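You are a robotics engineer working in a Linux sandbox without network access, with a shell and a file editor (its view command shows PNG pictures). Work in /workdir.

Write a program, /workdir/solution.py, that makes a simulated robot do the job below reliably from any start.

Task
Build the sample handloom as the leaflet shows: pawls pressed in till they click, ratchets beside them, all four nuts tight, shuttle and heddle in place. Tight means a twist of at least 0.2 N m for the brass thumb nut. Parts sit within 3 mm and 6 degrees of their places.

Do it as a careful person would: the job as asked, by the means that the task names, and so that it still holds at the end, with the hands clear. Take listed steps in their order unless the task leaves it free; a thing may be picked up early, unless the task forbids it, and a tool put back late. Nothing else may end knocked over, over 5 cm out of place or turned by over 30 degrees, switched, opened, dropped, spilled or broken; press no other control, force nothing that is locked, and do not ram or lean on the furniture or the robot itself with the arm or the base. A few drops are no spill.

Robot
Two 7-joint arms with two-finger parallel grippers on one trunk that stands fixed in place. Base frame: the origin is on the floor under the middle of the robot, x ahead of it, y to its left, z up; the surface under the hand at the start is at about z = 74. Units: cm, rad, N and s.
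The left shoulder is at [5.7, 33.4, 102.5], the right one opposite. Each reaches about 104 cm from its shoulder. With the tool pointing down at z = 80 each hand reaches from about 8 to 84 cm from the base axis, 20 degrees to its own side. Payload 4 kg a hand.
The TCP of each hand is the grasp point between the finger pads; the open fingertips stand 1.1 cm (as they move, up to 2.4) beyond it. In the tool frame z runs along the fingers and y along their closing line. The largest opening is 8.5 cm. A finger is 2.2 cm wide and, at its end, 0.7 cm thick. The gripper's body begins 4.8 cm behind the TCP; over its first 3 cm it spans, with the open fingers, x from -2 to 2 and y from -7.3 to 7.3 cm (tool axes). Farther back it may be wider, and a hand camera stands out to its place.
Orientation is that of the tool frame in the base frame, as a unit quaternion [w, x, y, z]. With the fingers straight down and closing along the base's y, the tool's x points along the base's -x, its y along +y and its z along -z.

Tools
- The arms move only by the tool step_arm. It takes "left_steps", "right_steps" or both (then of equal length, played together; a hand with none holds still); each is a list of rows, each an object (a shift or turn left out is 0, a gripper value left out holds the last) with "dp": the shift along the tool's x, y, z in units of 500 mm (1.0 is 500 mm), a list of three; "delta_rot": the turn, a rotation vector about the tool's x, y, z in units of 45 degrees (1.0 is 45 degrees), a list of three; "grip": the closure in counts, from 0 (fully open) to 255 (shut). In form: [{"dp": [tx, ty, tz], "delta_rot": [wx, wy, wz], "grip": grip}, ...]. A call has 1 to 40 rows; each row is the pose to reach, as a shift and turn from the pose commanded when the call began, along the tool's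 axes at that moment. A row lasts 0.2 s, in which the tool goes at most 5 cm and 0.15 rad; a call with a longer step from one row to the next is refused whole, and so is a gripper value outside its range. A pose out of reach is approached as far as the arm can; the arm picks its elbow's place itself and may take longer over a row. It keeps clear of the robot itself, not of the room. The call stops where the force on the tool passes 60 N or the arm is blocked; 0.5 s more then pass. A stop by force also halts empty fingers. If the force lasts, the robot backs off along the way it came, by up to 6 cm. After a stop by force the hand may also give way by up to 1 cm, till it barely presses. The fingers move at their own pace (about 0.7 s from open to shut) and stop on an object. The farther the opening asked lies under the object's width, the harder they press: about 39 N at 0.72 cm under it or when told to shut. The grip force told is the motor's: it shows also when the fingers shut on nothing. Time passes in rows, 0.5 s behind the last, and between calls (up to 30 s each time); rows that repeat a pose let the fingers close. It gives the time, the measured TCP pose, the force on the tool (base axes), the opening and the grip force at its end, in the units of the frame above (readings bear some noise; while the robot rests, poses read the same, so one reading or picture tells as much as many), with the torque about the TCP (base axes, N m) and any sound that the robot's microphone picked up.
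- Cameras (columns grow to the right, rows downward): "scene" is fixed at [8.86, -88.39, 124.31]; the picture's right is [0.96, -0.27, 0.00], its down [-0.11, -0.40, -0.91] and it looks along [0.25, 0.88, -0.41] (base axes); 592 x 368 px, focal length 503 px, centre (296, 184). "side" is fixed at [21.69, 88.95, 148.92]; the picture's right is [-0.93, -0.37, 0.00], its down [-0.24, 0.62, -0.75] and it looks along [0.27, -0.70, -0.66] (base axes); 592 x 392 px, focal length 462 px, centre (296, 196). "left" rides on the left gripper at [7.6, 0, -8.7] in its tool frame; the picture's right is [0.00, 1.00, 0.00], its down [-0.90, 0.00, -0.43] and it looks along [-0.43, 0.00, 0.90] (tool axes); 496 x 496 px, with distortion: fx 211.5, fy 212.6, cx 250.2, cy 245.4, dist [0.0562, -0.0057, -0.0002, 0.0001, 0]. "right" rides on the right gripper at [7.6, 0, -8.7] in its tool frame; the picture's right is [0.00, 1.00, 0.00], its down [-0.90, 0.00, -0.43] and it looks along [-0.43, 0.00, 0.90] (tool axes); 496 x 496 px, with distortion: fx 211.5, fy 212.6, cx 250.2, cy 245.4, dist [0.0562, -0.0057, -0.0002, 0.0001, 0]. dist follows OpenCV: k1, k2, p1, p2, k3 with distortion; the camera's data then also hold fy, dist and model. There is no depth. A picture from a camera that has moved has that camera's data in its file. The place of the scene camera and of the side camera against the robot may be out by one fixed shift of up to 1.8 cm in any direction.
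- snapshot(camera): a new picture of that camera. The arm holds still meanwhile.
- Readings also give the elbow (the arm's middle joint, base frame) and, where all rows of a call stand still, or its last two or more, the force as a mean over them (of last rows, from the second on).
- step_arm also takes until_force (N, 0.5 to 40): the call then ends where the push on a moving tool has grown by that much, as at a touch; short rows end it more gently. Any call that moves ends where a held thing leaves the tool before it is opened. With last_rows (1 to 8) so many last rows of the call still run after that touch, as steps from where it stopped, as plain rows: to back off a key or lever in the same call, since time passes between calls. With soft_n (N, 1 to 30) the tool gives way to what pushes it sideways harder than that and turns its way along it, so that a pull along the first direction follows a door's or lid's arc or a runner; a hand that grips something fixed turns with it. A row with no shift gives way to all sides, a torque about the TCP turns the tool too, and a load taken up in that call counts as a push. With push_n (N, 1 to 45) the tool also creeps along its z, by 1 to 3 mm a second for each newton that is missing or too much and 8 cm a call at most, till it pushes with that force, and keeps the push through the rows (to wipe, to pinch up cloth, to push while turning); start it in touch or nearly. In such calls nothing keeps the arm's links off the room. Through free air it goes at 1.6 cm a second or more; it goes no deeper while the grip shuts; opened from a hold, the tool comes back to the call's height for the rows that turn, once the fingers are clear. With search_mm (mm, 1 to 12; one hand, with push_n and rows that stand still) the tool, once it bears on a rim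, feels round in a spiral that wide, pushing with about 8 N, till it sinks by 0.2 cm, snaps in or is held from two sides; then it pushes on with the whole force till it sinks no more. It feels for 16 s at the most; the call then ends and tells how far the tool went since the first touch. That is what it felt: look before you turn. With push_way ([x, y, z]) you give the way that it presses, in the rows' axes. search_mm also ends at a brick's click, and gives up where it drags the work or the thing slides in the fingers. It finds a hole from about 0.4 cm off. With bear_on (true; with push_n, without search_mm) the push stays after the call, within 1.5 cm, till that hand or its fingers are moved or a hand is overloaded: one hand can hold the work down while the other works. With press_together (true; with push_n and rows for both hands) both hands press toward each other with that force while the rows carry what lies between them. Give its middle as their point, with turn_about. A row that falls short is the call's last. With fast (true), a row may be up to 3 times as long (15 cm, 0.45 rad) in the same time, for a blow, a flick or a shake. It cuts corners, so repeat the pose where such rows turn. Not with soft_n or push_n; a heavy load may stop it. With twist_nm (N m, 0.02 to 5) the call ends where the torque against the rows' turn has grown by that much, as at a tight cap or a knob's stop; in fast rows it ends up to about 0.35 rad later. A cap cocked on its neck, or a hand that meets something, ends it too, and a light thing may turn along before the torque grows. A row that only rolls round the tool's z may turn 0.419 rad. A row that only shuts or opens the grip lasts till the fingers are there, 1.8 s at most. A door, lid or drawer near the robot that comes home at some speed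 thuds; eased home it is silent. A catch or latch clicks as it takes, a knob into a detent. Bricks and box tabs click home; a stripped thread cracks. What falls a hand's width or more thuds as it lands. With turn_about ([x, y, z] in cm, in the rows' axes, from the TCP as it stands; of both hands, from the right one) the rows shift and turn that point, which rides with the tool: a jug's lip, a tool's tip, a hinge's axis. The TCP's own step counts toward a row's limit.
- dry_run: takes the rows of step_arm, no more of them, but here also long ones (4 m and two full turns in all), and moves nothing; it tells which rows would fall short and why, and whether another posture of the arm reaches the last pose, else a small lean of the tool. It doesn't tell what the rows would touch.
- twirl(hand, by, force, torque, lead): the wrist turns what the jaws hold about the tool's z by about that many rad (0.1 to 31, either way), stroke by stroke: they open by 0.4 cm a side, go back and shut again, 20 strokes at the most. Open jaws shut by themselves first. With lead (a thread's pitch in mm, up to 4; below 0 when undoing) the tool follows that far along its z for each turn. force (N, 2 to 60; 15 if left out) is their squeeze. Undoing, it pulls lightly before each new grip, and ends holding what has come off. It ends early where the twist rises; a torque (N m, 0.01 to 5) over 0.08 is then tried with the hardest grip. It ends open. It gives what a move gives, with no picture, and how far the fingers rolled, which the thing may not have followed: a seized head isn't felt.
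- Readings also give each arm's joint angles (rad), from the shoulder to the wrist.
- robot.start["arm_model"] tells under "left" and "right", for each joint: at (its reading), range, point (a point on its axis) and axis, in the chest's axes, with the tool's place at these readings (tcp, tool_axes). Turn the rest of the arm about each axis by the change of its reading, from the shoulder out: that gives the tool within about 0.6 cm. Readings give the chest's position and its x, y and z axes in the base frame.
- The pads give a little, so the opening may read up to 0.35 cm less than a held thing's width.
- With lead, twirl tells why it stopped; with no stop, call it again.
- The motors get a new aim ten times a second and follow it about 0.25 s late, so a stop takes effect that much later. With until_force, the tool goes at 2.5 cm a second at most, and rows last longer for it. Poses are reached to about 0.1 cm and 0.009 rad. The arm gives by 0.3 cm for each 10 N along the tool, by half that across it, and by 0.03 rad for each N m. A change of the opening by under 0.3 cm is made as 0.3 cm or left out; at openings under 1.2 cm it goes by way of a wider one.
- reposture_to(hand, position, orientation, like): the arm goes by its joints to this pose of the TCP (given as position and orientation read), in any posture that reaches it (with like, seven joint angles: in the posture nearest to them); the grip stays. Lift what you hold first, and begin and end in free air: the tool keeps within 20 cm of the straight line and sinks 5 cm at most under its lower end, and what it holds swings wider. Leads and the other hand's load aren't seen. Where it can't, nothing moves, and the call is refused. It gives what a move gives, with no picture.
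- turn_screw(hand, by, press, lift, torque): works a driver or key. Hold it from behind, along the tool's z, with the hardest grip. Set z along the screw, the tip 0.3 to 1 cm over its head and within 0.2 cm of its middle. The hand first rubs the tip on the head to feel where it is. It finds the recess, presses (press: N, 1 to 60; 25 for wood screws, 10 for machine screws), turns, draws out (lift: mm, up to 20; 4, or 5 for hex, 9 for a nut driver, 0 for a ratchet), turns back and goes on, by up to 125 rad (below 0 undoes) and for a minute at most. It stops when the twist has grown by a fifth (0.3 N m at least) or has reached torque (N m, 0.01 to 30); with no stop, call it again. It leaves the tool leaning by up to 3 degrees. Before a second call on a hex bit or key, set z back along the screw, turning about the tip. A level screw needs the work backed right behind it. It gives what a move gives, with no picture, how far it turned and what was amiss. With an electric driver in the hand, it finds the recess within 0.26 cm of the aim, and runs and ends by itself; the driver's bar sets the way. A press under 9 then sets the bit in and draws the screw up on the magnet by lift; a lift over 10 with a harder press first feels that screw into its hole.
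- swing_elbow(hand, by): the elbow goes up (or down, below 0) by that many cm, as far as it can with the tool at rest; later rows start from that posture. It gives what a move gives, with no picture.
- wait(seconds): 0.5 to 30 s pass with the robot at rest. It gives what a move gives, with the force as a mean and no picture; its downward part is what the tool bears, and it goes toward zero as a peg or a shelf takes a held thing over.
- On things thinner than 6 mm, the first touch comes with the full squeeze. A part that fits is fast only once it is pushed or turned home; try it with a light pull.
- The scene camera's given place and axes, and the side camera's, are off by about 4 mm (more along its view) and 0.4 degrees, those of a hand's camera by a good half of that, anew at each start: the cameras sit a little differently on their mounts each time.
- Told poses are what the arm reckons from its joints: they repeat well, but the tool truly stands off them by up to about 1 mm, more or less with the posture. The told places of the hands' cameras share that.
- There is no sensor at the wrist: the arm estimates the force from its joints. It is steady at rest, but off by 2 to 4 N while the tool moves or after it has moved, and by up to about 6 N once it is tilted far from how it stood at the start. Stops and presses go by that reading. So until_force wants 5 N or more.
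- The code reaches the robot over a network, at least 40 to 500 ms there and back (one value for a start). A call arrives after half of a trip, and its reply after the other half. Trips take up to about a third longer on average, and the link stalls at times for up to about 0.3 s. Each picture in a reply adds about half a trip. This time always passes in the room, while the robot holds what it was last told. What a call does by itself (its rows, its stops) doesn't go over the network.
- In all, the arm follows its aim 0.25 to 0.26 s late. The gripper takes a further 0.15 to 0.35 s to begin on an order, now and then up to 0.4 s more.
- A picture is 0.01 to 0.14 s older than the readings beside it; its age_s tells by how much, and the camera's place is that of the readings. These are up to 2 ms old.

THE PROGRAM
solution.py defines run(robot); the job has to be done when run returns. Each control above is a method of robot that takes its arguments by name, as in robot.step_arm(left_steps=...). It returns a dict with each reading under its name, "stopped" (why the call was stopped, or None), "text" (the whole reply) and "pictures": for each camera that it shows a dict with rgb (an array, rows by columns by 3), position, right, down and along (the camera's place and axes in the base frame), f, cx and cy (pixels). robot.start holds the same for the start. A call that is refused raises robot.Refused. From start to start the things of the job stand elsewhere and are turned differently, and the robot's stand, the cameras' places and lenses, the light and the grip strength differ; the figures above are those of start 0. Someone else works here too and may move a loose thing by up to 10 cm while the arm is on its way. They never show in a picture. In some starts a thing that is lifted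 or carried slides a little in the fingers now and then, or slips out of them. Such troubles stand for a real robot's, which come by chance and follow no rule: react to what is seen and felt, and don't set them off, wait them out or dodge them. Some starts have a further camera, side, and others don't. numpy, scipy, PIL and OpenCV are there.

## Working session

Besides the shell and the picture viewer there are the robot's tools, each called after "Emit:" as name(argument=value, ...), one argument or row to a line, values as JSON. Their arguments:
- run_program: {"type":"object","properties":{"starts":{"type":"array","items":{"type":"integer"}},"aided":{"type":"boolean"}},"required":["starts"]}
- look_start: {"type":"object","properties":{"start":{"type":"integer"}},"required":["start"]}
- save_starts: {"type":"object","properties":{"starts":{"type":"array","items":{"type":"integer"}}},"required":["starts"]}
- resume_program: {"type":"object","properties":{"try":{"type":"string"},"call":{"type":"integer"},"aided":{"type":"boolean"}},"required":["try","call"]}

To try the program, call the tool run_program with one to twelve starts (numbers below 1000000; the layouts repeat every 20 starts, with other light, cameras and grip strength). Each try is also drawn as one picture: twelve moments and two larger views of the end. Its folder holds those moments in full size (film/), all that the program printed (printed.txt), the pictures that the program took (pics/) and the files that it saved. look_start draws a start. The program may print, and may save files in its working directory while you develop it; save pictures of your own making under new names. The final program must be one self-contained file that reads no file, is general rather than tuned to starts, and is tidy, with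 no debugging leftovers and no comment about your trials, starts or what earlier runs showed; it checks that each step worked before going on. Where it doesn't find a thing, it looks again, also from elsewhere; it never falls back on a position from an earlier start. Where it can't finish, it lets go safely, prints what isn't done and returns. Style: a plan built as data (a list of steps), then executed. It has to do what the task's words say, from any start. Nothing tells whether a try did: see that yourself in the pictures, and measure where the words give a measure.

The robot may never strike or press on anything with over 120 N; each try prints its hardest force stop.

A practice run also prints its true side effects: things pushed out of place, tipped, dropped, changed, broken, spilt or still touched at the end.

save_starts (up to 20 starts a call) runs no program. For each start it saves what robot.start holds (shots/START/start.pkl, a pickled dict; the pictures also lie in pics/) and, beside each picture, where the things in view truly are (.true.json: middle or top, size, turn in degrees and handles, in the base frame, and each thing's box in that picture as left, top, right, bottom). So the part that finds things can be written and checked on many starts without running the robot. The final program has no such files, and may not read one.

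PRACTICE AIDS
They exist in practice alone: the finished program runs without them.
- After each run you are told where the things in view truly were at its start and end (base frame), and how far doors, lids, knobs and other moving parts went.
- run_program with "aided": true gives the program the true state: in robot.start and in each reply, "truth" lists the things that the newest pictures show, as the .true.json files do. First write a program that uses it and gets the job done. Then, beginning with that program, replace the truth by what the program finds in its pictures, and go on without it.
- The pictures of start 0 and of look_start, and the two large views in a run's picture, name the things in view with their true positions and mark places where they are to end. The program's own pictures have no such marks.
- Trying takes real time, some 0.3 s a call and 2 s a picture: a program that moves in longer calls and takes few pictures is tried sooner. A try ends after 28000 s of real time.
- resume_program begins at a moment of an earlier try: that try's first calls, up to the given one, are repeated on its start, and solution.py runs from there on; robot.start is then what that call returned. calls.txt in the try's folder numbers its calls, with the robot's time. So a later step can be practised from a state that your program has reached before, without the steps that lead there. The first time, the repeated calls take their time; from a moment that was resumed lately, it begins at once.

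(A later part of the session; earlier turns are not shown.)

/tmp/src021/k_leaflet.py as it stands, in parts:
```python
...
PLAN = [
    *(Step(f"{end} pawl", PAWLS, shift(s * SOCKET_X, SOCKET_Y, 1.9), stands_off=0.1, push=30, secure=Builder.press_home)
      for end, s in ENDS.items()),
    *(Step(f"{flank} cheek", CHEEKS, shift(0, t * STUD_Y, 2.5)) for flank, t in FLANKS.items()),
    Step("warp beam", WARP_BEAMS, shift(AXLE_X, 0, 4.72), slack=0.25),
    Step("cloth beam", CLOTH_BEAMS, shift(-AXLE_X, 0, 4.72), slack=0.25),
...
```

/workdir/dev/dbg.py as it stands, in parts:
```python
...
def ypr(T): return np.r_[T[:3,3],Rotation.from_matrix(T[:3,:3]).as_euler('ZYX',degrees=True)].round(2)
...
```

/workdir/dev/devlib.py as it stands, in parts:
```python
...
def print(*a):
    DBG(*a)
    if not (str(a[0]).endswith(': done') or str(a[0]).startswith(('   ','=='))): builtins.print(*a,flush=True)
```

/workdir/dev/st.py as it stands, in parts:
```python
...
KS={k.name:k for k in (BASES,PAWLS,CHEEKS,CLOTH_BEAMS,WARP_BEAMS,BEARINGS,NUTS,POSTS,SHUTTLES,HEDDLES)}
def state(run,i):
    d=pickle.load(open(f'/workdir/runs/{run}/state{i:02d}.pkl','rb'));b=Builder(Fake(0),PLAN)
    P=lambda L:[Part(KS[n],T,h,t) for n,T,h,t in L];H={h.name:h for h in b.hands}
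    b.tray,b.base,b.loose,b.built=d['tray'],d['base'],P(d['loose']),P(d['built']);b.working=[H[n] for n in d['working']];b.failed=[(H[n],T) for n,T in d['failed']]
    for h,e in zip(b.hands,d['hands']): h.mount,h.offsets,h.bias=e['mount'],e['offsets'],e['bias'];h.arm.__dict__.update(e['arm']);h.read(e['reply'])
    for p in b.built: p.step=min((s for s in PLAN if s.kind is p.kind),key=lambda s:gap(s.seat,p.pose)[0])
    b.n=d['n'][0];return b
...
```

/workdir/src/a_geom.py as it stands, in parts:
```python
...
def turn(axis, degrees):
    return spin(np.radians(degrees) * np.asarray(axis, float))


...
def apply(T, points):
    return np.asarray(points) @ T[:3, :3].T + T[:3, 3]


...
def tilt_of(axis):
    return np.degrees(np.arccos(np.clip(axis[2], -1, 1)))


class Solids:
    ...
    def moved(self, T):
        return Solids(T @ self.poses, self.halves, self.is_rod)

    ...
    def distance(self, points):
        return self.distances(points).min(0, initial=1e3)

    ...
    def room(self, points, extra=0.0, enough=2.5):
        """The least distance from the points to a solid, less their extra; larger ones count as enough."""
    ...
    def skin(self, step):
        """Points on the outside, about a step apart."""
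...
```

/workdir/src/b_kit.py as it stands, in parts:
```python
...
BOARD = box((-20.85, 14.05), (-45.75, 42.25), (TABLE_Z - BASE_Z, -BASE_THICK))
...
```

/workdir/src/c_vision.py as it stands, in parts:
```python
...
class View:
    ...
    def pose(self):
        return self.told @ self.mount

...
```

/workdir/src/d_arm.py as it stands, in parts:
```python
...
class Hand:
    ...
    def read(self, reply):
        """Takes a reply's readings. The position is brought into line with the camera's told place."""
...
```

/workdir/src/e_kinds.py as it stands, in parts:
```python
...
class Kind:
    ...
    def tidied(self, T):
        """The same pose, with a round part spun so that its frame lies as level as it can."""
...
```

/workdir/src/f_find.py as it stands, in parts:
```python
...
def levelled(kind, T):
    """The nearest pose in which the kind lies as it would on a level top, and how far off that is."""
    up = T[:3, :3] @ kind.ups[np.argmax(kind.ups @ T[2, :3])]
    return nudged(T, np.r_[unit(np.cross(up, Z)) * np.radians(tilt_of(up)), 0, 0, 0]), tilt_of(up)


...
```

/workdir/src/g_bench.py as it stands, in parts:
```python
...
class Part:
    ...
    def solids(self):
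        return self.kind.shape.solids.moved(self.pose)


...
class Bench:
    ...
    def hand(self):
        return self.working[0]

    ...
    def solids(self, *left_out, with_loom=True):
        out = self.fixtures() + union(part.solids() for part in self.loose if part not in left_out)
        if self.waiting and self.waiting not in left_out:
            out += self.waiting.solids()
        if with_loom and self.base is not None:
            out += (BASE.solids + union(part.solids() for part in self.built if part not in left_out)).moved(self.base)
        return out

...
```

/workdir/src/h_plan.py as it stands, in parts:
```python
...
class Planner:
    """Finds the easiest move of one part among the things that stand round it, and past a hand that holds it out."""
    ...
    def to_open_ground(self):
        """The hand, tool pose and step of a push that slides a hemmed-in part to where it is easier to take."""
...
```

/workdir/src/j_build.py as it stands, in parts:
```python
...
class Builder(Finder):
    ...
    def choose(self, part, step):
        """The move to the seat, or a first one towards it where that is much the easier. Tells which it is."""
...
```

```bash
cd /workdir && sed -n 1,270p src/j_build.py
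```

```text
# ---------------------------------------------------------------- building

THREAD_PITCH, NUT_TORQUE = 1.0, 0.3

# The heddle's way into its slots, leaning on its front lower edge: that edge's place across and along them and its
# height over their rims, then the lean and the pitch. One end goes in first, and the edge then finds the front walls.
EDGE_FIRST = np.array([(-0.2, -0.3, 0.7, 25, 1.2), (-0.2, -0.3, -0.03, 25, 1.2), (-0.2, 0.22, -0.03, 25, 1.2),
                       (-0.2, 0.22, -0.3, 25, 0), (-0.2, 0, -0.3, 25, 0), (-0.72, 0, -0.33, 25, 0),
                       (-0.88, 0, -0.42, 0, 0), (-0.6, 0, -1.1, 0, 0)])


@dataclass(eq=False)
class Step:
    """One part to put in, with its seat in the base's frame.

    It slides down till it stands off its seat by so much. It counts as down within the slack, as in place within the play.
    It may be wriggled round its swivel point, or led in edge first. The push is given in the grip.
    Secure takes the part home and tells whether it got there.
    """
    name: str
    kind: Kind
    seat: np.ndarray
    slack: float = 0.45
    play: float = 0.2
    stands_off: float = 0.0
    swivel: tuple = None
    edge_first: bool = False
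    push: float = 0.0
    secure: object = None


def squared(pose, hold):
    """A part's pose in the tool's frame once the pads have centred and squared it."""
    axis = pose[:3, :3] @ hold.axis
    out = spin(np.cross(axis, Y * np.sign(axis[1]))) @ pose
    pinched = apply(inv(pose), (0, 0, finger_tip(hold.width) - 0.7))
    pinched += hold.axis * (hold.axis @ (hold.point - pinched))
    out[:3, 3] = apply(pose, pinched) * (1, 0, 1) - out[:3, :3] @ pinched
    return out


class Builder(Finder):
    """Puts the parts together, step by step."""

    def __init__(self, robot, plan):
        super().__init__(robot)
        self.to_do, self.troubles = list(plan), dict.fromkeys(plan, 0)

    # -- taking and setting down

    def close_on(self, part, move, views):
        """Looks once more from just over the part and closes the fingers on it. Returns how it is held."""
        hand, kind, hold = move.hand, part.kind, move.grasp.hold
        self.travel(hand, move.start @ move.approach @ shift(0, 0, -STANDOFF), move.opening)
        view, others = hand.look(), self.solids(part)
        level = levelled(kind, move.start)[1] < 1
        fit = fit_pose(views + [view], kind.shape, move.start, others,
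                       leeway((0.02, 0.02, 5) if level else 3, 0.3), (4, 3, 2, 2))
        last = fit_pose([view], kind.shape, fit.pose, others, leeway(0.3, 0.08), (4, 3, 2))
        DBG('  take', hand.name, ypr(fit.pose), 'by', ypr(inv(move.start) @ fit.pose), fit.support, last.support, last.count)  #dbg
        if last.support < 0.42 and last.count > 12:
            raise Trouble(f"the {kind.name} is no longer where it was")
        tool = fit.pose @ move.approach
        hand.move(tool @ shift(0, 0, 0.5 - STANDOFF))
        hand.move(tool, 0.4, until_force=9)
        if gap(hand.pose, tool)[0] > 0.35:
            DBG('  blocked', ypr(inv(tool) @ hand.pose), hand.force)  #dbg
            raise Trouble(f"the fingers do not get round the {kind.name}")
        hand.grip(0)
        DBG('  held', hand.opening, ypr(inv(tool) @ hand.pose), hand.force)  #dbg
        if abs(hand.opening - hold.width) > 0.35:
            hand.grip(max(move.opening, hand.opening + LET_GO))
            raise Trouble(f"the {kind.name} is not squarely between the fingers")
        return Held(kind, squared(inv(hand.pose) @ fit.pose, hold), width=hold.width, origin=fit.pose)

    def trace_hold(self):
        hand, held = self.hand, self.held
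        DBG('  ref')  #dbg
        held.trace = traced(hand.look(), held.kind.shape, hand.pose @ held.pose, self.solids())

    def take(self, part, move, views):
        """Closes on a loose part and lifts it straight up."""
        self.held = self.close_on(part, move, views)
        self.loose.remove(part)
        self.trace_hold()
        self.hand.lift(max(3, part.kind.entry + 1.5) if self.on_loom(part.pose) else 3)
        self.still_held()

    def back_away(self, hand):
        hand.draw_back(2 * STANDOFF)
        self.rest(hand)

    def hand_over(self, offer, seat):
        """Holds the part out and lets the other hand take it. Returns that hand's move to the seat."""
        giver, given, taker, views = self.hand, self.held, offer.taker, []
        self.travel(giver, self.tool_for(offer.end))
        self.check_hold(giver.look())
        with self.standing_by(taker) as part:
            try:
                move = Planner(self, part, giver, hands=[taker], holder=giver.solids()).to_seat(seat)
                if move.hand is None or not self.measure(taker, part, move.start @ move.approach, views):
                    raise Trouble(f"the {taker.name} hand cannot take the {part.kind.name} over")
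                move.start = min(part.pose @ part.kind.twins, key=lambda T: gap(T, move.start)[1])
                taken = self.close_on(part, move, views)
            except Trouble:
                self.back_away(taker)
                raise
        self.held, self.working = replace(taken, origin=None), [taker]
        with self.standing_by(giver):
            giver.grip(given.width + 2 * LET_GO)
            self.back_away(giver)
        self.trace_hold()
        return move

    def check_hold(self, view):
        """Measures how the part has slid down or swung between the pads. Returns whether it still sits well."""
        hand, held = self.hand, self.held
        T, closing, pivot = hand.pose @ held.pose, hand.pose[:3, 1], hand.pose @ shift(0, 0, 1.5)
        best = rate_pose([view], held.trace, T)
        still = best  #dbg
        if best.count < 20:
            return True
        if best.support < 0.72:
            down = unit(closing[2] * closing - Z)
            fit = best_of(rate_pose([view], held.trace, shift(drop * down) @ T) for drop in np.arange(-0.6, 1.4, 0.05))
            best = fit if fit.support > max(0.55, best.support + 0.1) else best
        if best.support < 0.5:
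            hold = leeway((0.05, 4, 0.05), (0.5, 0.01, 0.06), frame(view.eye, closing, T[:3, 3] - view.eye))
            jolts = [shift(step, 0, 0) @ turn(Y, angle) for step in (0, -0.5, 0.5) for angle in (0, -6, 6, -15, 15)]
            fit = best_of(fit_pose([view], held.trace, pivot @ jolt @ inv(pivot) @ T, hold=hold, reaches=(10, 7, 5, 3, 2, 2))
                          for jolt in jolts)
            best = fit if fit.support > best.support + 0.17 else best
        DBG('  in hand', *((ypr(inv(pivot) @ f.pose @ inv(T) @ pivot)[[0, 2, 4]], f.support) for f in ([still] if best is still else [still, best])), still.count)  #dbg
        held.pose = inv(hand.pose) @ best.pose
        distance, angle = gap(T, best.pose)
        return best.support > 0.36 and distance < (0.9 if held.kind.small else 2.5) and angle < 12

    def tool_for(self, pose, rise=0.0):
        return shift(0, 0, rise) @ pose @ inv(self.held.pose)

    def height_over(self, pose):
        return (self.hand.pose @ self.held.pose)[2, 3] - pose[2, 3]

    def lower(self, goal, entry, slack, search_mm=3):
        """Lets the held part down onto its goal, feeling for the way in where it bears on a rim."""
        hand = self.hand
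        if self.height_over(goal) > entry:
            hand.move(self.tool_for(goal, entry + 0.6), 1.5)
            hand.move(self.tool_for(goal, entry + 0.4))
        hand.move(self.tool_for(goal, -0.4), 0.15, until_force=6)
        DBG('  lowered', (hand.pose @ self.held.pose - goal)[:3, 3], hand.force)  #dbg
        if search_mm and self.height_over(goal) > slack:
            hand.press(7, 3)
            DBG('  pushed', (hand.pose @ self.held.pose - goal)[:3, 3])  #dbg
        before = np.inf
        while search_mm and slack < self.height_over(goal) < before - 0.3:
            self.still_held()
            before = self.height_over(goal)
            hand.press(8, 3, search_mm=search_mm)
            DBG('  searched', (hand.pose @ self.held.pose - goal)[:3, 3], brief(hand.reply)[17:200])  #dbg
        self.still_held()
        return -0.6 < self.height_over(goal) <= slack

    def lead_in(self, seat):
        """Levels the heddle on the rims of its slots and leads it into them. Returns whether it got past the rims."""
        hand, held, goal = self.hand, self.held, self.base @ seat
        entry, beside = held.kind.entry, self.base @ shift(0.9, 0, 0) @ seat
        hand.play([self.tool_for(T, entry + rise) for T, rise in ((goal, 2.5), (beside, 2.5), (beside, 1.2))])
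        hand.move(self.tool_for(beside, entry - 1), 0.15, until_force=7)
        self.still_held()
        short = entry - self.height_over(goal)
        DBG('  touched', short, hand.force)  #dbg
        if abs(short) > 0.85:
            return False
        held.pose = inv(hand.pose) @ shift(0, 0, short) @ hand.pose @ held.pose
        edge = shift(held.kind.shape.skin.min(0) * (1, 0, 1))
        rims = shift(0, 0, entry) @ self.base @ shift(seat[:3, 3] + edge[2, 3] * Z)
        way = np.concatenate([np.linspace(a, b, 8)[1:] for a, b in zip(EDGE_FIRST, EDGE_FIRST[1:])])
        tools = [self.tool_for(rims @ shift(x, y, z) @ turn(X, -pitch) @ turn(Y, -lean) @ inv(edge) @ at_height(seat, 0))
                 for x, y, z, lean, pitch in way]
        hand.lift(1)
        hand.move(tools[0], 1.0)
        stopped = hand.play(tools, until_force=18)
        DBG('  led in', stopped, ypr(inv(goal) @ hand.pose @ held.pose), hand.force)  #dbg
        self.still_held()
        return not stopped

    def wriggle(self, point):
        """Swings the held part a little to and fro round one of its points while it is pushed down."""
        hand = self.hand
        hub = shift(apply(hand.pose @ self.held.pose, point))
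        swings = [hub @ turn(Z, 4 * np.sin(k * np.pi / 8)) @ inv(hub) @ hand.pose for k in range(1, 17)]
        hand.play(swings, push_n=8, push_way=list(-hand.pose[2, :3]))
        self.still_held()

    def let_go(self):
        """Opens the fingers and draws back. Returns the part, which is then a loose one."""
        hand, part = self.hand, Part(self.held.kind, self.hand.pose @ self.held.pose, handled=True)
        hand.grip(self.held.width + LET_GO)
        self.held = None
        self.loose.append(part)
        hand.draw_back(STANDOFF)
        return part

    def set_down(self, end, anyhow=False):
        kind = self.held.kind
        self.travel(self.hand, self.tool_for(end, 3))
        self.check_hold(self.hand.look())
        if not self.lower(end, 0.8 if kind.small else 1.8, 0.6, 0 if kind.small else 3) and not anyhow:
            self.hand.lift(2)
            raise Trouble("something is in the way on the felt")
        part = self.let_go()
        part.pose = kind.tidied(levelled(kind, part.pose)[0])

    def put_aside(self, seat):
        """Sets the held part down on free felt, or else where it came from. A long one goes back to its rack."""
        hand, held, end = self.hand, self.held, self.held.origin
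        if held.kind.small or end is None or self.on_loom(end):
            planner = Planner(self, Part(held.kind, hand.pose @ held.pose))
            rests = [(rest @ twin, 4 * (rank > 0)) for rank, rest in enumerate(held.kind.rests)
                     for twin in (SAME if held.kind.small else held.kind.twins[:4])]
            ends, costs = planner.resting_places(seat[:3, 3], rests)
            tools = ends.reshape(-1, 4, 4) @ inv(held.pose)
            costs = costs + leaning(tools, 30, 62) + turning(tools, hand.pose)
            index = planner.easiest(hand, tools, costs, (held.width + LET_GO,), 3, 40)[1]
            end = end if index is None else ends[index]
        if end is None:
            raise Unfinished(f"there is no room to set the {held.kind.name} down")
        self.trying = hand, self.tool_for(end)
        self.set_down(end, anyhow=True)

    def shove(self, part):
        """Slides a part that no hand can take to a more open place, with the shut fingers."""
        hand, tool, step = Planner(self, part).to_open_ground()
        if hand is None:
            return
        DBG('  shove', hand.name, ypr(tool), step)  #dbg
        self.call_on(hand)
        self.trying = hand, tool
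        self.travel(hand, tool @ shift(0, 0, -STANDOFF), 0)
        hand.move(tool, 0.4, until_force=9)
        if gap(hand.pose, tool)[0] < 0.35:
            hand.move(shift(step + 0.7 * unit(step)) @ tool, 0.4, until_force=15)
            hand.move(shift(-0.7 * unit(step)) @ hand.pose)
            part.pose = shift((hand.pose - tool)[:3, 3] * (1, 1, 0)) @ part.pose
            DBG('  shoved', (hand.pose - tool)[:3, 3])  #dbg
        hand.draw_back(STANDOFF)
        hand.grip(3)

    # -- putting in

    def aim(self, seat, rise):
        """Brings the held part over its seat and measures both by the camera."""
        for _ in range(3):
            self.travel(self.hand, self.tool_for(self.base @ seat, rise))
            view, before = self.hand.look(), self.base
            if not self.check_hold(view):
                raise Trouble(f"the {self.held.kind.name} has slid too far in the fingers")
            if not self.follow_loom([view], self.load()):
                self.find_loom()
            elif gap(before, self.base)[0] < 1:
                return
        raise Trouble("the loom does not stay in sight")

    def put_in(self, step, seat):
        """Puts the held part into its seat, aiming first from over the top of the loom."""
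        hand, kind = self.hand, step.kind
        over_all = STUD_TOP + 2 - apply(seat, kind.shape.skin)[:, 2].min()
```

```bash
cd /workdir && sed -n 271,530p src/j_build.py; cat dev/drill.py dev/mk.sh dev/final.sh dev/log.py
```

```text
        if over_all > kind.entry + 3 and hand.arm.posture(self.tool_for(self.base @ seat, over_all + 1)) is not None:
            self.aim(seat, over_all)
        for attempt in range(4):
            self.aim(seat, kind.entry + 1.5)
            goal = shift(0, 0, step.stands_off) @ self.base @ seat
            if step.edge_first:
                down = self.lead_in(seat) and self.lower(goal, kind.entry, step.slack, 0)
            else:
                down = self.lower(goal, kind.entry - step.stands_off, step.slack, 3 + attempt // 2)
            if down and step.swivel and self.height_over(goal) > 0.13:
                self.wriggle(step.swivel)
                DBG('  wriggled', (hand.pose @ self.held.pose - goal)[:3, 3])  #dbg
                down = self.height_over(goal) < 0.25
            if down:
                if step.push and not hand.clicked and tilt_of(-hand.pose[:3, 2]) < 5:
                    hand.press(step.push)
                return
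            hand.lift(kind.entry + 1.5 - self.height_over(self.base @ seat))
            self.still_held()
        raise Trouble(f"the {step.name} does not go in")

    def stand_over(self, step, height, opening):
        """Takes the handier hand upright over the part just built. Returns the pose with its tips at this height."""
        def tool(y):
            return frame(apply(self.base @ step.seat, (height + finger_tip(opening)) * Z), y, -Z)

        planner, tools = Planner(self, self.built[-1]), np.array([tool(T[:3, 1]) for T in turns(Z, 30)])
        (_, index, _), hand = min(((planner.easiest(hand, tools, turning(tools, hand.pose) + (hand is not self.hand),
                                                    (opening,), STANDOFF, 25), hand) for hand in self.hands),
                                  key=lambda option: option[0][0])
        if index is None:
            raise Trouble(f"no hand gets at the {step.name} from above")
        self.call_on(hand)
        self.travel(hand, shift(0, 0, STANDOFF) @ tools[index], opening)
        if not self.follow_loom([hand.look()]):
            raise Trouble("the loom is not where it was")
        return tool(hand.pose[:3, 1])

    def press_home(self, step):
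        """Presses on a pawl's top with the shut fingers till it clicks, unless it has already."""
        for force in (35, 45):
            if not any(hand.clicked for hand in self.hands):
                tool = self.stand_over(step, 3, 0)
                self.hand.move(shift(0, 0, 1.2) @ tool, 1.5)
                self.hand.move(shift(0, 0, -0.3) @ tool, 0.15, until_force=7)
                self.hand.press(force, 8)
                self.hand.draw_back(STANDOFF)
                self.hand.grip(3)
                DBG('  pressed', force, self.hand.clicked)  #dbg
        return any(hand.clicked for hand in self.hands)

    def tighten(self, step):
        """Runs a nut down its thread till it is tight on its block."""
        opening = NUTS.holds[0].width + 1
        tool = self.stand_over(step, 0.1, opening)
        hand, rolled = self.hand, 0
        hand.move(shift(0, 0, STANDOFF - 1) @ tool)
        for _ in range(6):
            hand.move(tool, 0.4, until_force=12)
            reply = hand.call("twirl", hand=hand.name, by=25, lead=THREAD_PITCH, torque=NUT_TORQUE)
            rolled += reply.get("fingers rolled", 0)
            DBG('  twirled', (hand.pose - tool)[:3, 3], hand.force, brief(reply))  #dbg
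            if hand.opening < opening - 0.5:
                hand.grip(opening)
            tight = "rose to the torque" in reply["text"]
            if tight and rolled > 30:
                break
            tool = frame(tool[:3, 3] * Z + hand.pose[:3, 3] * (1, 1, 0), hand.pose[:3, 1], -Z)
            tool = at_height(tool, BASE_Z + step.seat[2, 3] + finger_tip(opening) + 0.1 - min(rolled, 25) / 90)
        hand.draw_back(STANDOFF)
        return tight and self.lies_in(self.built[-1], step.seat, 0.28)

    # -- the steps

    def choose(self, part, step):
        """The move to the seat, or a first one towards it where that is much the easier. Tells which it is."""
        planner, seat = Planner(self, part), self.base @ step.seat
        if not planner.can_take():
            return Move(NEVER), False
        if part.kind is not step.kind:
            return planner.out_of_the_way(), False
        direct, detour = planner.to_seat(seat), 12 if part.handled else 2.5
        if direct.hand is None or part.kind.small and direct.cost > detour + 1.5:
            fallen = not part.kind.small and levelled(part.kind, part.pose)[1] + tilt_of(part.pose[:3, 2]) > 30
            aside = planner.to_other_hand(seat) if fallen else planner.to_felt(seat)
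            if aside.hand is None and not part.kind.small:
                aside = planner.to_felt(seat) if fallen else planner.to_other_hand(seat)
            if aside.hand is not None and (direct.hand is None or aside.cost + detour < direct.cost):
                aside.cost += detour
                return aside, False
        return direct, True

    def attempt(self, step, part):
        """Takes one part on by one move. Returns whether it is then in its seat."""
        for hand in self.hands:
            hand.clicked = False
        seat = min(step.seat @ step.kind.twins, key=lambda T: gap(self.base @ T, part.pose)[1])
        if part.kind is step.kind and gap(self.base @ seat, part.pose)[0] < 0.4 and self.confirm(step, part, seat):
            return True
        move, views = self.choose(part, step)[0], None
        hand = move.hand or self.nearest_hand(part.pose[:3, 3])
        for _ in range(3):
            views = self.examine(hand, part, None if move.hand is None else move.start @ move.approach)
            if views is None:
                return False
            move, direct = self.choose(part, step)
            if move.hand in (hand, None):
                break
            hand = move.hand
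        if move.hand is None:
            self.shove(part)
        if move.hand is not self.hand:
            raise Trouble(f"no hand can take the {part.kind.name} as it lies")
        DBG('move', step.name, hand.name, direct, move.cost, ypr(move.start @ move.approach), ypr(move.end @ move.grasp.tool), move.grasp.hold.point, move.opening)  #dbg
        self.trying = hand, move.start @ move.approach
        self.take(part, move, views)
        self.trying = hand, move.end @ move.grasp.tool
        if move.taker:
            move, hand = self.hand_over(move, self.base @ step.seat), move.taker
            self.trying = hand, move.end @ move.grasp.tool
        elif not direct:
            self.set_down(move.end)
            return False
        seat = inv(self.base) @ move.end
        hand.clicked = False
        self.put_in(step, seat)
        if not self.confirm(step, self.let_go(), seat):
            raise Trouble(f"the {step.name} is not in its place")
        return True

    def confirm(self, step, part, seat):
        """Counts a loose part as built if it has clicked into its seat or shows in it."""
        seated = step.push and self.hand.clicked
        seated = seated or self.lies_in(part, shift(0, 0, step.stands_off) @ seat, step.play)
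        if seated:
            self.loose.remove(part)
            self.built.append(Part(step.kind, seat, step=step))
        return seated

    def audit(self):
        """Finds the loom afresh, and takes up the step again of each part that has been knocked out of its seat."""
        views = self.find_loom()
        tied = [view.moved(inv(self.base)) for view in views]
        for part in self.built[::-1]:
            over = union(later.solids() for later in self.built[self.built.index(part) + 1:])
            if part.step.secure or over.room(apply(shift(0, 0, 1) @ part.pose, part.kind.shape.skin)) < -0.3:
                continue
            if not (self.shown_in(part, part.pose, 0.3, tied) or self.lies_in(part, part.pose, 0.3)):
                print(f"{part.step.name}: it has come out of its place")
                self.built.remove(part)
                self.loose.append(Part(part.kind, self.base @ part.pose, handled=True))
                self.to_do.insert(0, part.step)
                self.troubles[part.step] += 2

    def next_part(self, step):
        """The part that lies in the seat's way, else the easiest one for the step or one that hems that in."""
        seat = self.base @ step.seat
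        if not any(part.kind is step.kind for part in self.loose):
            self.seek([step.kind], self.nearest_hand(seat[:3, 3]), seat[:3, 3])
        for part in self.loose:
            if part.solids().room(apply(seat, step.kind.shape.skin)) < 0.1:
                return part
        parts = [part for part in self.loose if part.kind is step.kind]
        costs = [self.choose(part, step)[0].cost + 2 * part.troubles - 3 * part.handled for part in parts]
        if min(costs) > 15:
            for part, other in itertools.product(parts, self.loose):
                if (other.kind.small and other.kind is not step.kind and gap(part.pose, other.pose)[0] < 14
                        and not Planner(self, part).can_take() and Planner(self, part, other).can_take()
                        and self.choose(other, step)[0].hand is not None):
                    return other
        return parts[np.argmin(costs)]

    def install(self, step):
        """Does one step, going on from where things stand after each trouble, unless an earlier one is then undone."""
        placed, part, trouble = False, None, None
        for _ in range(16):
            if self.troubles[step] > 8:
                break
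            try:
                if trouble:
                    self.recover(step, part, trouble, afresh=self.troubles[step] in (3, 6) and not placed)
                trouble = self.trying = None
                if not placed and step is not self.to_do[0]:
                    return
                if not placed:
                    part = self.next_part(step)
                    placed = self.attempt(step, part)
                if placed and step.secure and not step.secure(self, step):
                    raise Trouble(f"the {step.name} has not gone home")
                if placed:
                    print(f"{step.name}: done")
                    self.to_do.remove(step)
                    return
            except Trouble as error:
                print(f"{step.name}: {error}")
                trouble = error
                self.troubles[step] += 3 if isinstance(error, Lost) else 1
        raise Unfinished(f"the {step.name} could not be put in")

    def recover(self, step, part, trouble, afresh):
        """Empties the hand, takes it clear and looks at what may have changed."""
        hand = self.hand
        if self.trying and not isinstance(trouble, Slipped):
            self.failed.append(self.trying)
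        self.trying = None
        if part in self.loose:
            part.troubles += 1
        if isinstance(trouble, Slipped):
            lost, self.held = self.held, None
            hand.move(shift(0, 0, 3) @ hand.pose, opening=5)
            self.seek([lost.kind], hand, apply(hand.pose, lost.pose[:3, 3]), lost.origin)
        elif self.held:
            self.put_aside(self.base @ step.seat)
        else:
            hand.draw_back(2)
        self.audit()
        if afresh and not isinstance(trouble, Slipped):
            self.survey_again()

    def draw_base_near(self):
        """Slides the base a little where a stud is out of an upright hand's easy reach."""
        studs = apply(self.base, [(s * STUD_X, t * STUD_Y, 0) for s in SIDES for t in SIDES])
        part, things = Part(BASES, self.base), self.solids(with_loom=False).floors(False)

        def cost(step):
            reach = max(min(norm((stud + step - hand.arm.shoulder)[:2]) for hand in self.hands) for stud in studs)
            blocked = things.room(apply(shift(step) @ self.base, BASE.skin)) < 0.45
            return max(reach, 69) + 0.15 * norm(step) + NEVER * blocked

        steps = [np.array((x, y, 0)) for x in np.arange(-3.3, 0.1, 0.3) for y in np.arange(-3, 3.1, 0.5) if np.hypot(x, y) < 4]
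        step = min(steps, key=cost)
        if cost(np.zeros(3)) < 70.3 or cost(step) > cost(np.zeros(3)):
            return
        base, self.base = self.base, None
        move = Planner(self, part).best_move(np.array([shift(step) @ base]), most=40)
        self.base = base
        DBG('shift base', step, cost(step), move.cost)  #dbg
        if move.hand is None:
            raise Unfinished("the base is too far off")
        hand, tool = move.hand, move.start @ move.approach
        self.call_on(hand)
        self.travel(hand, tool @ shift(0, 0, -STANDOFF), move.opening)
        if self.follow_loom([hand.look()]):
            hand.move(self.base @ move.grasp.tool, 0.6, until_force=9)
            hand.grip(0)
            if abs(hand.opening - move.grasp.hold.width) < 0.35:
                before = hand.pose
                hand.move(shift(step) @ hand.pose, 0.4, until_force=20)
                self.base = shift((hand.pose - before)[:3, 3] * (1, 1, 0)) @ self.base
            hand.grip(move.grasp.hold.width + LET_GO)
            hand.draw_back(STANDOFF)
        self.find_loom()

    def stand_clear(self):
        """Lets go of what is held, as low as it can, and takes both hands away."""
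        if self.held:
            self.hand.move(at_height(self.hand.pose, TABLE_Z + 2), 0.3, until_force=7)
            self.let_go()
        for hand in self.working:
            self.rest(hand)
# practice: a short plan, with each long part let fall once on its way
PLAN[:]=[s for s in PLAN if not s.kind.small or s.kind is POSTS]
_play=Hand.play;_D={}
def play(s,poses,opening=None,**o):
    b=_G.get('b');held=b and b.held
    if held and held.trace is not None and s is b.hand and not held.kind.small and not o and b.to_do:
        if 'rng' not in _D: _D['rng']=np.random.default_rng(int(abs(b.tray[1,3])*1e4))
        name=b.to_do[0].name
        if name not in _D: _D[name]=_D['rng'].uniform(2,32) if _D['rng'].random()<ODDS.get(held.kind.name,0) else 1e9
        at=s.pose
        for k,T in enumerate(poses):
            _D[name]-=gap(at,T)[0];at=T
            if _D[name]<0 and k<len(poses)-1:
                _D[name]=1e9;DBG('DROP',ypr(T@held.pose))
                _play(s,poses[:k+1]);_play(s,poses[k+1:k+3],held.width+1.2);s.grip(0)
                return 'left the tool'
    return _play(s,poses,opening,**o)
Hand.play=play
ODDS={'cheek':0.7,'heddle':0.8,'warp beam':0.5,'cloth beam':0.5,'shuttle':0.6}
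#!/bin/bash
# mk.sh experiment.py : library + dev helpers + experiment -> solution.py
cd /workdir; cat src/[a-y]_*.py dev/devlib.py "$@" > solution.py; python3 -m py_compile solution.py
#!/bin/bash
cd /workdir; cat src/[a-y]_*.py | grep -v '#dbg$' > solution.py; python3 -m py_compile solution.py
_n=[0,0];_G={}
_look=Hand.look
def look(s):
    v=_look(s);_n[0]+=1;b=_G.get('b');keep(v,'v%03d'%_n[0],tool=s.pose,hand=s.name,opening=s.opening,truth=_G.get('truth'),base=b and b.base,held=b and b.held and (b.held.kind.name,b.held.pose));print('    [v%03d c%d]'%(_n[0],_n[1]));return v
Hand.look=look
class Counted:
    def __init__(s,r): s.r=r;s.start=r.start;s.Refused=r.Refused
    def __getattr__(s,k):
        f=getattr(s.r,k)
        def g(**a):
            _n[1]+=1;rep=f(**a);_G['truth']=rep.get('truth')
            if 'heard' in rep['text'] or rep.get('stopped') and not ('until_force' in a or 'push_n' in a or k=='twirl') or 'short' in rep['text']: print('    !c%d'%_n[1],k,brief(rep)[:260])
            return rep
        return g
_K={k.name:k for k in (BASES,PAWLS,CHEEKS,CLOTH_BEAMS,WARP_BEAMS,BEARINGS,NUTS,POSTS,SHUTTLES,HEDDLES)}
def _dump(b,i):
    _G['b']=b
    P=lambda L:[(p.kind.name,p.pose,p.handled,p.troubles) for p in L]
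    pickle.dump(dict(i=i,n=list(_n),tray=b.tray,base=b.base,loose=P(b.loose),built=P(b.built),working=[h.name for h in b.working],
        failed=[(h.name,T) for h,T in b.failed],hands=[dict(mount=h.mount,offsets=h.offsets,bias=h.bias,arm=h.arm.__dict__,reply={k:v for k,v in h.reply.items() if k not in('pictures','arm_model','truth')}) for h in b.hands]),open('state%02d.pkl'%i,'wb'))
    print('== state%02d at call %d'%(i,_n[1]))
def _restore(b,d):
    P=lambda L:[Part(_K[n],T,h,t) for n,T,h,t in L];H={h.name:h for h in b.hands}
    b.tray,b.base,b.loose,b.built=d['tray'],d['base'],P(d['loose']),P(d['built'])
    for p in b.built: p.step=min((s for s in PLAN if s.kind is p.kind),key=lambda s:gap(s.seat,p.pose)[0]);b.to_do.remove(p.step)
    b.working=[H[n] for n in d['working']];b.failed=[(H[n],T) for n,T in d['failed']]
    for h,e in zip(b.hands,d['hands']): h.mount,h.offsets,h.bias=e['mount'],e['offsets'],e['bias'];h.arm.__dict__.update(e['arm']);h.read(e['reply'])
_install=Builder.install
def install(s,step):
    i=PLAN.index(step)
    while i in _G.setdefault('seen',set()): i+=20
    _G['seen'].add(i);_dump(s,i);return _install(s,step)
Builder.install=install
_run=run
RESUME=None
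def run(robot):
    if RESUME:
        d=pickle.load(open(RESUME,'rb'));_n[:]=d['n'];c=Counted(robot);c.start=pickle.load(open('/workdir/shots/0/start.pkl','rb'))
        Builder.survey=lambda s:_restore(s,d);Builder.draw_base_near=lambda s:None
        return _run(c)
    _run(Counted(robot))
```

```bash
cd /workdir && cat dev/t_sim.py dev/gt.py dev/fake.py dev/st.py dev/cases.py
```

```text
exec(open('/workdir/dev/dbg.py').read());exec(open('/workdir/dev/gt.py').read());exec(open('/workdir/dev/fake.py').read())
def brief(r): return ''
KN={'bearing':BEARINGS,'post':POSTS,'cheek':CHEEKS,'nut':NUTS,'pawl':PAWLS,'heddle':HEDDLES,'shuttle':SHUTTLES,'cloth':CLOTH_BEAMS,'warp':WARP_BEAMS,'green':CLOTH_BEAMS,'cream':WARP_BEAMS}
def fit_pose(views,shape,guess,*a,**k): return Fit(guess,0.8,100)
def rate_pose(views,shape,T,*a): return Fit(T,0.8,100)
def settle(kind,views,g,*a): return Fit(g[0],0.8,100)
def fit_mount(v,s,T,*a): return T
def traced(v,s,*a): return s
def believable(*a): return True
def clearest(v,*a): return v
class S2(Sim):
    def gripped(s,n,w):
        s.h[n]['w']=w if w>0 or not s.want else s.want
    want=0
    def step_arm(s,**k):
        r=Sim.step_arm(s,**k)
        if 'push_n' in k: r['text']='heard: snap'
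        return r
    def twirl(s,hand,**k):
        s.t+=160;r=s.reply();r['text']='rose to the torque';r['fingers rolled']=38;return r
def _lower(s,goal,*a): s.hand.move(s.tool_for(goal),0.3);return True
Builder.lower=_lower
_mv=Hand.move
def mv(s,T,step_cm=4.0,**o): return _mv(s,shift(0,0,1)@T if o.get('until_force')==7 and step_cm==0.15 else T,step_cm,**o)
Hand.move=mv
FLAT='-flat' in sys.argv;sys.argv=[a for a in sys.argv if a!='-flat']
if FLAT: PLAN[:]=[s for s in PLAN if not s.kind.small or s.kind is POSTS]
_inst=Builder.install
def inst(s,step):
    if FLAT and step.kind in (CHEEKS,HEDDLES):
        p=min((p for p in s.loose if p.kind is step.kind),key=lambda p:p.pose[1,3]);sol=s.solids(p).floors(False)
        for _ in range(3000):
            T=shift(p.pose[0,3]+rng.normal(0,3),p.pose[1,3]+rng.normal(0,5),74.8+(1 if p.kind is CHEEKS else 0.6))@turn(Z,rng.normal(0,15)+90*(p.kind is HEDDLES)+180*rng.integers(2))@p.kind.rests[1]
            if sol.room(apply(T,p.kind.shape.skin))>0.05: p.pose=T;p.handled=True;log.append('<flat %s>'%ypr(T)[[0,1,3]].round());break
    return _inst(s,step)
Builder.install=inst
V='-v' in sys.argv
for k in [int(a) for a in sys.argv[1:] if a!='-v'] or range(20):
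    t0=time.process_time();R=S2(k);G=gt(k)
    C=np.mean([T[:3,3] for n,_,T,_ in G if n=='pawl'],0)+(17,9.8,0);B=shift(C[0],C[1],BASE_Z)
    P=[]
    for n,sh,T,tl in G:
        if any(m==n and norm(T[:3,3]-U[:3,3])<0.5 for m,U in P): continue
        if n=='post' and tl>60: T=T@turn(X,90)
        P.append((n,T))
    nuts=[T for n,T in P if n=='nut'];rng=np.random.default_rng(k)
    while sum(n=='nut' for n,_ in P)<4:
        T=shift(C[0]+rng.uniform(-18,10),C[1]+rng.uniform(-43,-38),75.6)
        if all(norm(T[:3,3]-U[:3,3])>3.5 for n,U in P): P.append(('nut',T))
    def hunt(wanted,views,region,solids):
        if wanted[0] is BASES: return [(BASES,Fit(B,0.8,100))]
        return [(KN[n],Fit(T,0.8,100)) for n,T in P if KN[n] in wanted][:len(wanted)]
    log=[]
    def DBG(*a):
        if a[0]=='move':
            log.append('%s:%s%s%.1f'%(''.join(w[0] for w in a[1].split()),a[2][0].upper(),'' if a[3] else '*',a[4]))
            if V: print(a)
        if a[0]=='shift base': log.append('shift%s %.1f'%(a[1][:2].round(1),a[2]));R.want=5.5
    _take=Builder.__dict__.get('_take',Builder.close_on);Builder._take=_take
    def take(s,part,move,views): R.want=move.grasp.hold.width;return _take(s,part,move,views)
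    Builder.close_on=take
    import io,contextlib;o=io.StringIO()
    with contextlib.redirect_stdout(sys.stdout if V else o): run(R)
    print(k,C[:2].round(1),'t%.0f cpu%.0f'%(R.t,time.process_time()-t0),R.n,' '.join(log),[l for l in o.getvalue().split('\n') if l and not l.endswith('done')][:4],flush=True)
import json,glob
RUNS={0:'015_start0',3:'015_start3',4:'015_start4',10:'015_start10',15:'015_start15',17:'015_start17',19:'014_start19'}
def truth(k):
    tr={}
    for f in glob.glob(f'/workdir/shots/{k%20}/pics/*.true.json'):
        for t in json.load(open(f))['things']: tr[(t['name'],tuple(t['centre']))]=t
    return list(tr.values())
def views(k,tag): return [load(f) for f in sorted(glob.glob(f'/workdir/runs/{RUNS[k]}/{tag}*.pkl'))]
def gt(k):
    "rough true poses in my frames; tilted ones flagged"
    out=[]
    for t in truth(k):
        n,c,y,tl=t['name'],np.array(t['centre']),t['yaw'],t['tilt']
        if n=='bearing block': out.append(('bearing',BEARING,shift(c)@turn(Z,y+90),tl))
        elif n=='heddle block': out.append(('post',POST,shift(c)@turn(Z,y-90),tl))
        elif n=='loom cheek': out.append(('cheek',CHEEK,shift(c)@turn(Z,y+90),tl))
        elif n=='brass thumb nut': out.append(('nut',NUT,shift(c),tl))
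        elif n=='ratchet pawl': out.append(('pawl',PAWL,shift(c)@turn(Z,y+90),tl))
        elif n=='rigid heddle': out.append(('heddle',HEDDLE,shift(c)@turn(Z,y+90),tl))
        elif n.endswith('shuttle'): out.append(('shuttle',SHUTTLE,shift(c)@turn(Z,y+90),tl))
        elif n.endswith('beam'): out.append((n.split()[0],BEAM,shift(c+(-1.45,0,0))@turn(Z,90),0))
    return out
import json,glob
class Sim:
    "kinematic stand-in"
    class Refused(Exception): pass
    def __init__(s,k):
        s.start=d=pickle.load(open(f'/workdir/shots/{k}/start.pkl','rb'));s.t=0;s.h={};s.n=dict(rep=0,pic=0,short=0)
        tr={}
        for f in glob.glob(f'/workdir/shots/{k}/pics/*.true.json'):
            for t in json.load(open(f))['things']: tr[(t['name'],tuple(t['centre']))]=t
        d['truth']=list(tr.values())
        for n in ('left','right'):
            H=Hand(s,n);s.h[n]=dict(arm=H.arm,q=H.joints,T=H.arm.forward(H.joints)[0],w=8.5)
        s.start={**d,**s.reply()}
    def reply(s,stopped=None,**k):
        r=dict(stopped=stopped,text='',time_s=round(s.t,1),**k)
        for n,h in s.h.items():
            x,y,z,w=Rotation.from_matrix(h['T'][:3,:3]).as_quat()
            r.update({n+'_position':list(h['T'][:3,3]),n+'_orientation':[w,x,y,z],n+'_joint angles':list(h['q']),n+'_grip_width':h['w'],n+'_wrist_force':[0,0,0],n+'_elbow':list(h['arm'].forward(h['q'])[1][3])})
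        return r
    def moved(s,n,k): return None
    def gripped(s,n,w): s.h[n]['w']=w
    def step_arm(s,left_steps=None,right_steps=None,**k):
        n='left' if left_steps else 'right';h=s.h[n];T0=P=h['T'];rows=left_steps or right_steps;assert len(rows)<=40;s.t+=0.8
        for r in rows:
            T=T0@shift(np.array(r['dp'])*50)@spin(np.array(r['delta_rot'])*np.pi/4);d,a=gap(P,T);assert d<=5 and a<=8.6,(d,a);P=T
            if 'grip' in r: s.gripped(n,8.5*(1-r['grip']/255))
            q=h['arm'].solve(T,h['q']);s.t+=0.2
            if q is None or (q<h['arm'].limits[:,0]).any() or (q>h['arm'].limits[:,1]).any(): s.n['short']+=1;continue
            h['q'],h['T']=q,T
            st=s.moved(n,k)
            if st: return s.reply(st)
        return s.reply()
    def reposture_to(s,hand,position,orientation,like):
        h=s.h[hand];w,x,y,z=orientation;T=shift(position)@spin(Rotation.from_quat([x,y,z,w]).as_rotvec());q=h['arm'].solve(T,like);s.t+=10;s.n['rep']+=1
        if q is None: raise s.Refused()
        h['q'],h['T']=q,T;s.moved(hand,{});return s.reply()
    def snapshot(s,camera):
        T=s.h[camera]['T']@CAMERA;s.t+=0.5;s.n['pic']+=1
        return dict(pictures={camera:dict(f=211.5,fy=212.6,cx=250.2,cy=245.4,dist=(0.0562,-0.0057),rgb=np.zeros((496,496,3),np.uint8),position=T[:3,3],down=T[:3,1],along=T[:3,2])})
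exec(open('/workdir/dev/dbg.py').read())
KS={k.name:k for k in (BASES,PAWLS,CHEEKS,CLOTH_BEAMS,WARP_BEAMS,BEARINGS,NUTS,POSTS,SHUTTLES,HEDDLES)}
def state(run,i):
    d=pickle.load(open(f'/workdir/runs/{run}/state{i:02d}.pkl','rb'));b=Builder(Fake(0),PLAN)
    P=lambda L:[Part(KS[n],T,h,t) for n,T,h,t in L];H={h.name:h for h in b.hands}
    b.tray,b.base,b.loose,b.built=d['tray'],d['base'],P(d['loose']),P(d['built']);b.working=[H[n] for n in d['working']];b.failed=[(H[n],T) for n,T in d['failed']]
    for h,e in zip(b.hands,d['hands']): h.mount,h.offsets,h.bias=e['mount'],e['offsets'],e['bias'];h.arm.__dict__.update(e['arm']);h.read(e['reply'])
    for p in b.built: p.step=min((s for s in PLAN if s.kind is p.kind),key=lambda s:gap(s.seat,p.pose)[0])
    b.n=d['n'][0];return b
def V(run,n): return load(f'/workdir/runs/{run}/v{n:03d}')
exec(open('/workdir/dev/st.py').read())
import re
def pose_of(a): 
    T=shift(a[:3]);T[:3,:3]=Rotation.from_euler('ZYX',a[3:6],degrees=True).as_matrix();return T
def cases(pat,what='take'):
    "yields run, state no, kind, view numbers (since the move before), pose"
    for d in sorted(_g.glob('/workdir/runs/'+pat)):
        f=d+'/log.txt' if os.path.exists(d+'/log.txt') else d+'/printed.txt';R=d.split('/')[-1];i=None;vs=[]
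        for l in open(f):
            if l.startswith('== state'): i=int(l[8:10]);vs=[]
            elif l.startswith('    [v'): vs.append(int(l[6:9]))
            elif l.startswith('examined'): kind=KS[l[9:l.index('[')-1]]
            elif l.startswith('  '+what) and i is not None:
                yield R,i,kind,list(vs),pose_of(np.array(l[l.index('[')+1:l.index(']')].split(),float))
```

```bash
cd /workdir && cat > dev/t_chain.py <<'EOF'
exec(open('/workdir/dev/st.py').read())
# planner chains for small parts lying in any rest: t_chain.py KIND PATTERN
name,pat=sys.argv[1:3];kind=KS[name];rng=np.random.default_rng(1)
for d in sorted(_g.glob('/workdir/runs/'+pat)):
    run_=d.split('/')[-1];i=[s.kind for s in PLAN].index(kind)
    for r,rest in enumerate(kind.rests):
        if r==0: continue
        b=state(run_,i);step=PLAN[i];parts=[p for p in b.loose if p.kind is kind];p=parts[rng.integers(len(parts))];sol=b.solids(p)
        for _ in range(300):
            T=turn(Z,rng.uniform(0,360))@rest;xy=p.pose[:2,3]+rng.normal(0,3,2)
            z=74.8 if BOARD.moved(b.tray).distance(np.r_[xy,74.4][None])[0]<-0.3 else 74.0
            T[:3,3]=*xy,z-(kind.shape.skin@T[2,:3]).min()
            if sol.room(apply(T,kind.shape.skin))>-0.02: break
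        p.pose=kind.tidied(T);out=[];t0=time.process_time();s0=ypr(p.pose).round()
        for k in range(5):
            m,direct=b.choose(p,step)
            if m.hand is None: out.append('NONE'+('(shove %s)'%(Planner(b,p).to_open_ground()[0] is not None)));break
            out.append('%s%.1f lean%d>%d tilt%d'%(m.hand.name[0],m.cost,tilt_of(-(m.start@m.approach)[:3,2]),tilt_of(-(m.end@m.grasp.tool)[:3,2]),tilt_of(m.end[:3,2])))
            if direct: out.append('OK');break
            p.pose=kind.tidied(levelled(kind,m.end)[0]);p.handled=True
        print(run_,'rest',r,s0[:2],'|'.join(out),'cpu%.0f'%(time.process_time()-t0),flush=True)
EOF
OMP_NUM_THREADS=1 timeout 560 python3 -W ignore dev/t_chain.py 'thumb nut' '025_start*'
```

```text
025_start142 rest 1 [ 51. -40.] r19.5 lean0>0 tilt89|r17.5 lean44>30 tilt14|l0.1 lean0>0 tilt0|OK cpu2
025_start142 rest 2 [ 71. -37.] r25.0 lean59>29 tilt90|l16.8 lean45>29 tilt15|l0.1 lean0>0 tilt0|OK cpu5
025_start142 rest 3 [ 51. -36.] r5.3 lean12>14 tilt15|l0.2 lean0>0 tilt0|OK cpu1
025_start145 rest 1 [ 75. -42.] r8.0 lean45>29 tilt15|l0.0 lean0>0 tilt0|OK cpu1
025_start145 rest 2 [ 68. -40.] r25.2 lean59>29 tilt90|l16.8 lean44>29 tilt15|l0.0 lean0>0 tilt0|OK cpu5
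025_start145 rest 3 [ 76. -41.] r5.6 lean21>29 tilt0|l0.0 lean0>0 tilt0|OK cpu1
025_start146 rest 1 [ 45. -53.] r18.8 lean0>0 tilt90|l17.2 lean44>29 tilt15|l0.0 lean0>0 tilt0|OK cpu3
025_start146 rest 2 [ 54. -41.] NONE(shove True) cpu9
025_start146 rest 3 [ 60. -36.] r5.7 lean21>29 tilt0|l0.0 lean0>0 tilt0|OK cpu1
025_start151 rest 1 [ 51. -46.] r19.4 lean0>0 tilt89|r17.6 lean45>30 tilt14|l0.1 lean0>0 tilt0|OK cpu8
025_start151 rest 2 [ 37. -48.] NONE(shove True) cpu7
025_start151 rest 3 [ 43. -45.] r5.1 lean12>14 tilt15|l0.1 lean0>0 tilt0|OK cpu0
025_start153 rest 1 [ 56. -39.] r8.4 lean45>29 tilt15|l0.1 lean0>0 tilt0|OK cpu1
025_start153 rest 2 [ 56. -42.] r25.6 lean59>30 tilt89|r17.4 lean44>30 tilt14|l0.1 lean0>0 tilt0|OK cpu3
025_start153 rest 3 [ 50. -40.] r6.0 lean21>30 tilt0|l0.1 lean0>0 tilt0|OK cpu1
025_start154 rest 1 [ 62. -41.] r7.9 lean45>29 tilt15|l0.0 lean0>0 tilt0|OK cpu1
025_start154 rest 2 [ 45. -38.] r25.8 lean59>29 tilt90|l17.5 lean44>29 tilt15|l0.0 lean0>0 tilt0|OK cpu6
025_start154 rest 3 [ 56. -38.] r4.8 lean27>14 tilt0|l0.0 lean0>0 tilt0|OK cpu1
025_start156 rest 1 [ 60. -55.] r19.0 lean0>0 tilt90|l18.1 lean44>29 tilt15|l0.7 lean0>0 tilt0|OK cpu4
025_start156 rest 2 [ 56. -59.] r24.6 lean59>29 tilt90|l17.7 lean44>29 tilt15|l0.7 lean0>0 tilt0|OK cpu5
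025_start156 rest 3 [ 80. -48.] r7.8 lean25>15 tilt0|l0.7 lean0>0 tilt0|OK cpu1
025_start159 rest 1 [ 28. -47.] r8.4 lean45>30 tilt14|l0.0 lean0>0 tilt0|OK cpu1
025_start159 rest 2 [ 32. -48.] r26.8 lean59>30 tilt89|l19.7 lean31>45 tilt14|l0.0 lean0>0 tilt0|OK cpu4
025_start159 rest 3 [ 31. -46.] r4.8 lean27>15 tilt0|l0.1 lean0>0 tilt0|OK cpu1
025_start161 rest 1 [ 39. -52.] r7.9 lean45>30 tilt14|l0.1 lean0>0 tilt0|OK cpu1
025_start161 rest 2 [ 47. -42.] NONE(shove True) cpu12
025_start161 rest 3 [ 64. -45.] r5.0 lean27>14 tilt0|l0.1 lean0>0 tilt0|OK cpu1
```

```bash
cd /workdir && OMP_NUM_THREADS=1 timeout 560 python3 -W ignore dev/t_sim.py 0 2 13; dev/mk.sh dev/log.py; wc -l solution.py
```

```text
0 [44.5  7.3] t1564 cpu32 {'rep': 0, 'pic': 174, 'short': 0} bp:R0.1 fp:R0.1 lc:R0.4 rc:L1.9 wb:L0.6 cb:L0.6 blbb:L2.0 flbb:L2.7 brbb:L3.1 frbb:L8.0 bln:R0.4 fln:R0.1 brn:R0.6 frn:R2.8 lhb:L2.2 rhb:L*16.9 rhb:R8.7 s:R0.6 h:L0.6 []
2 [64.5  7.3] t1628 cpu21 {'rep': 0, 'pic': 178, 'short': 0} shift[-2.7 -1.5] 69.5 bp:R0.1 fp:R0.1 lc:L0.2 rc:L1.9 wb:L1.5 cb:R0.6 blbb:L0.1 flbb:L0.2 brbb:L2.5 frbb:L1.3 bln:R*3.7 bln:L0.1 fln:R0.8 brn:R0.4 frn:R0.1 lhb:L0.9 rhb:L3.3 s:R0.6 h:L0.6 []
13 [49.5  7.3] t1549 cpu22 {'rep': 0, 'pic': 174, 'short': 0} bp:L0.1 fp:L0.1 lc:L0.2 rc:L1.9 wb:L0.6 cb:L0.6 blbb:L0.1 flbb:L1.0 brbb:L2.8 frbb:L4.0 bln:R*3.0 bln:L0.0 fln:R0.1 brn:R0.5 frn:R1.2 lhb:L0.7 rhb:L0.6 s:R0.6 h:L0.6 []
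2472 solution.py
```

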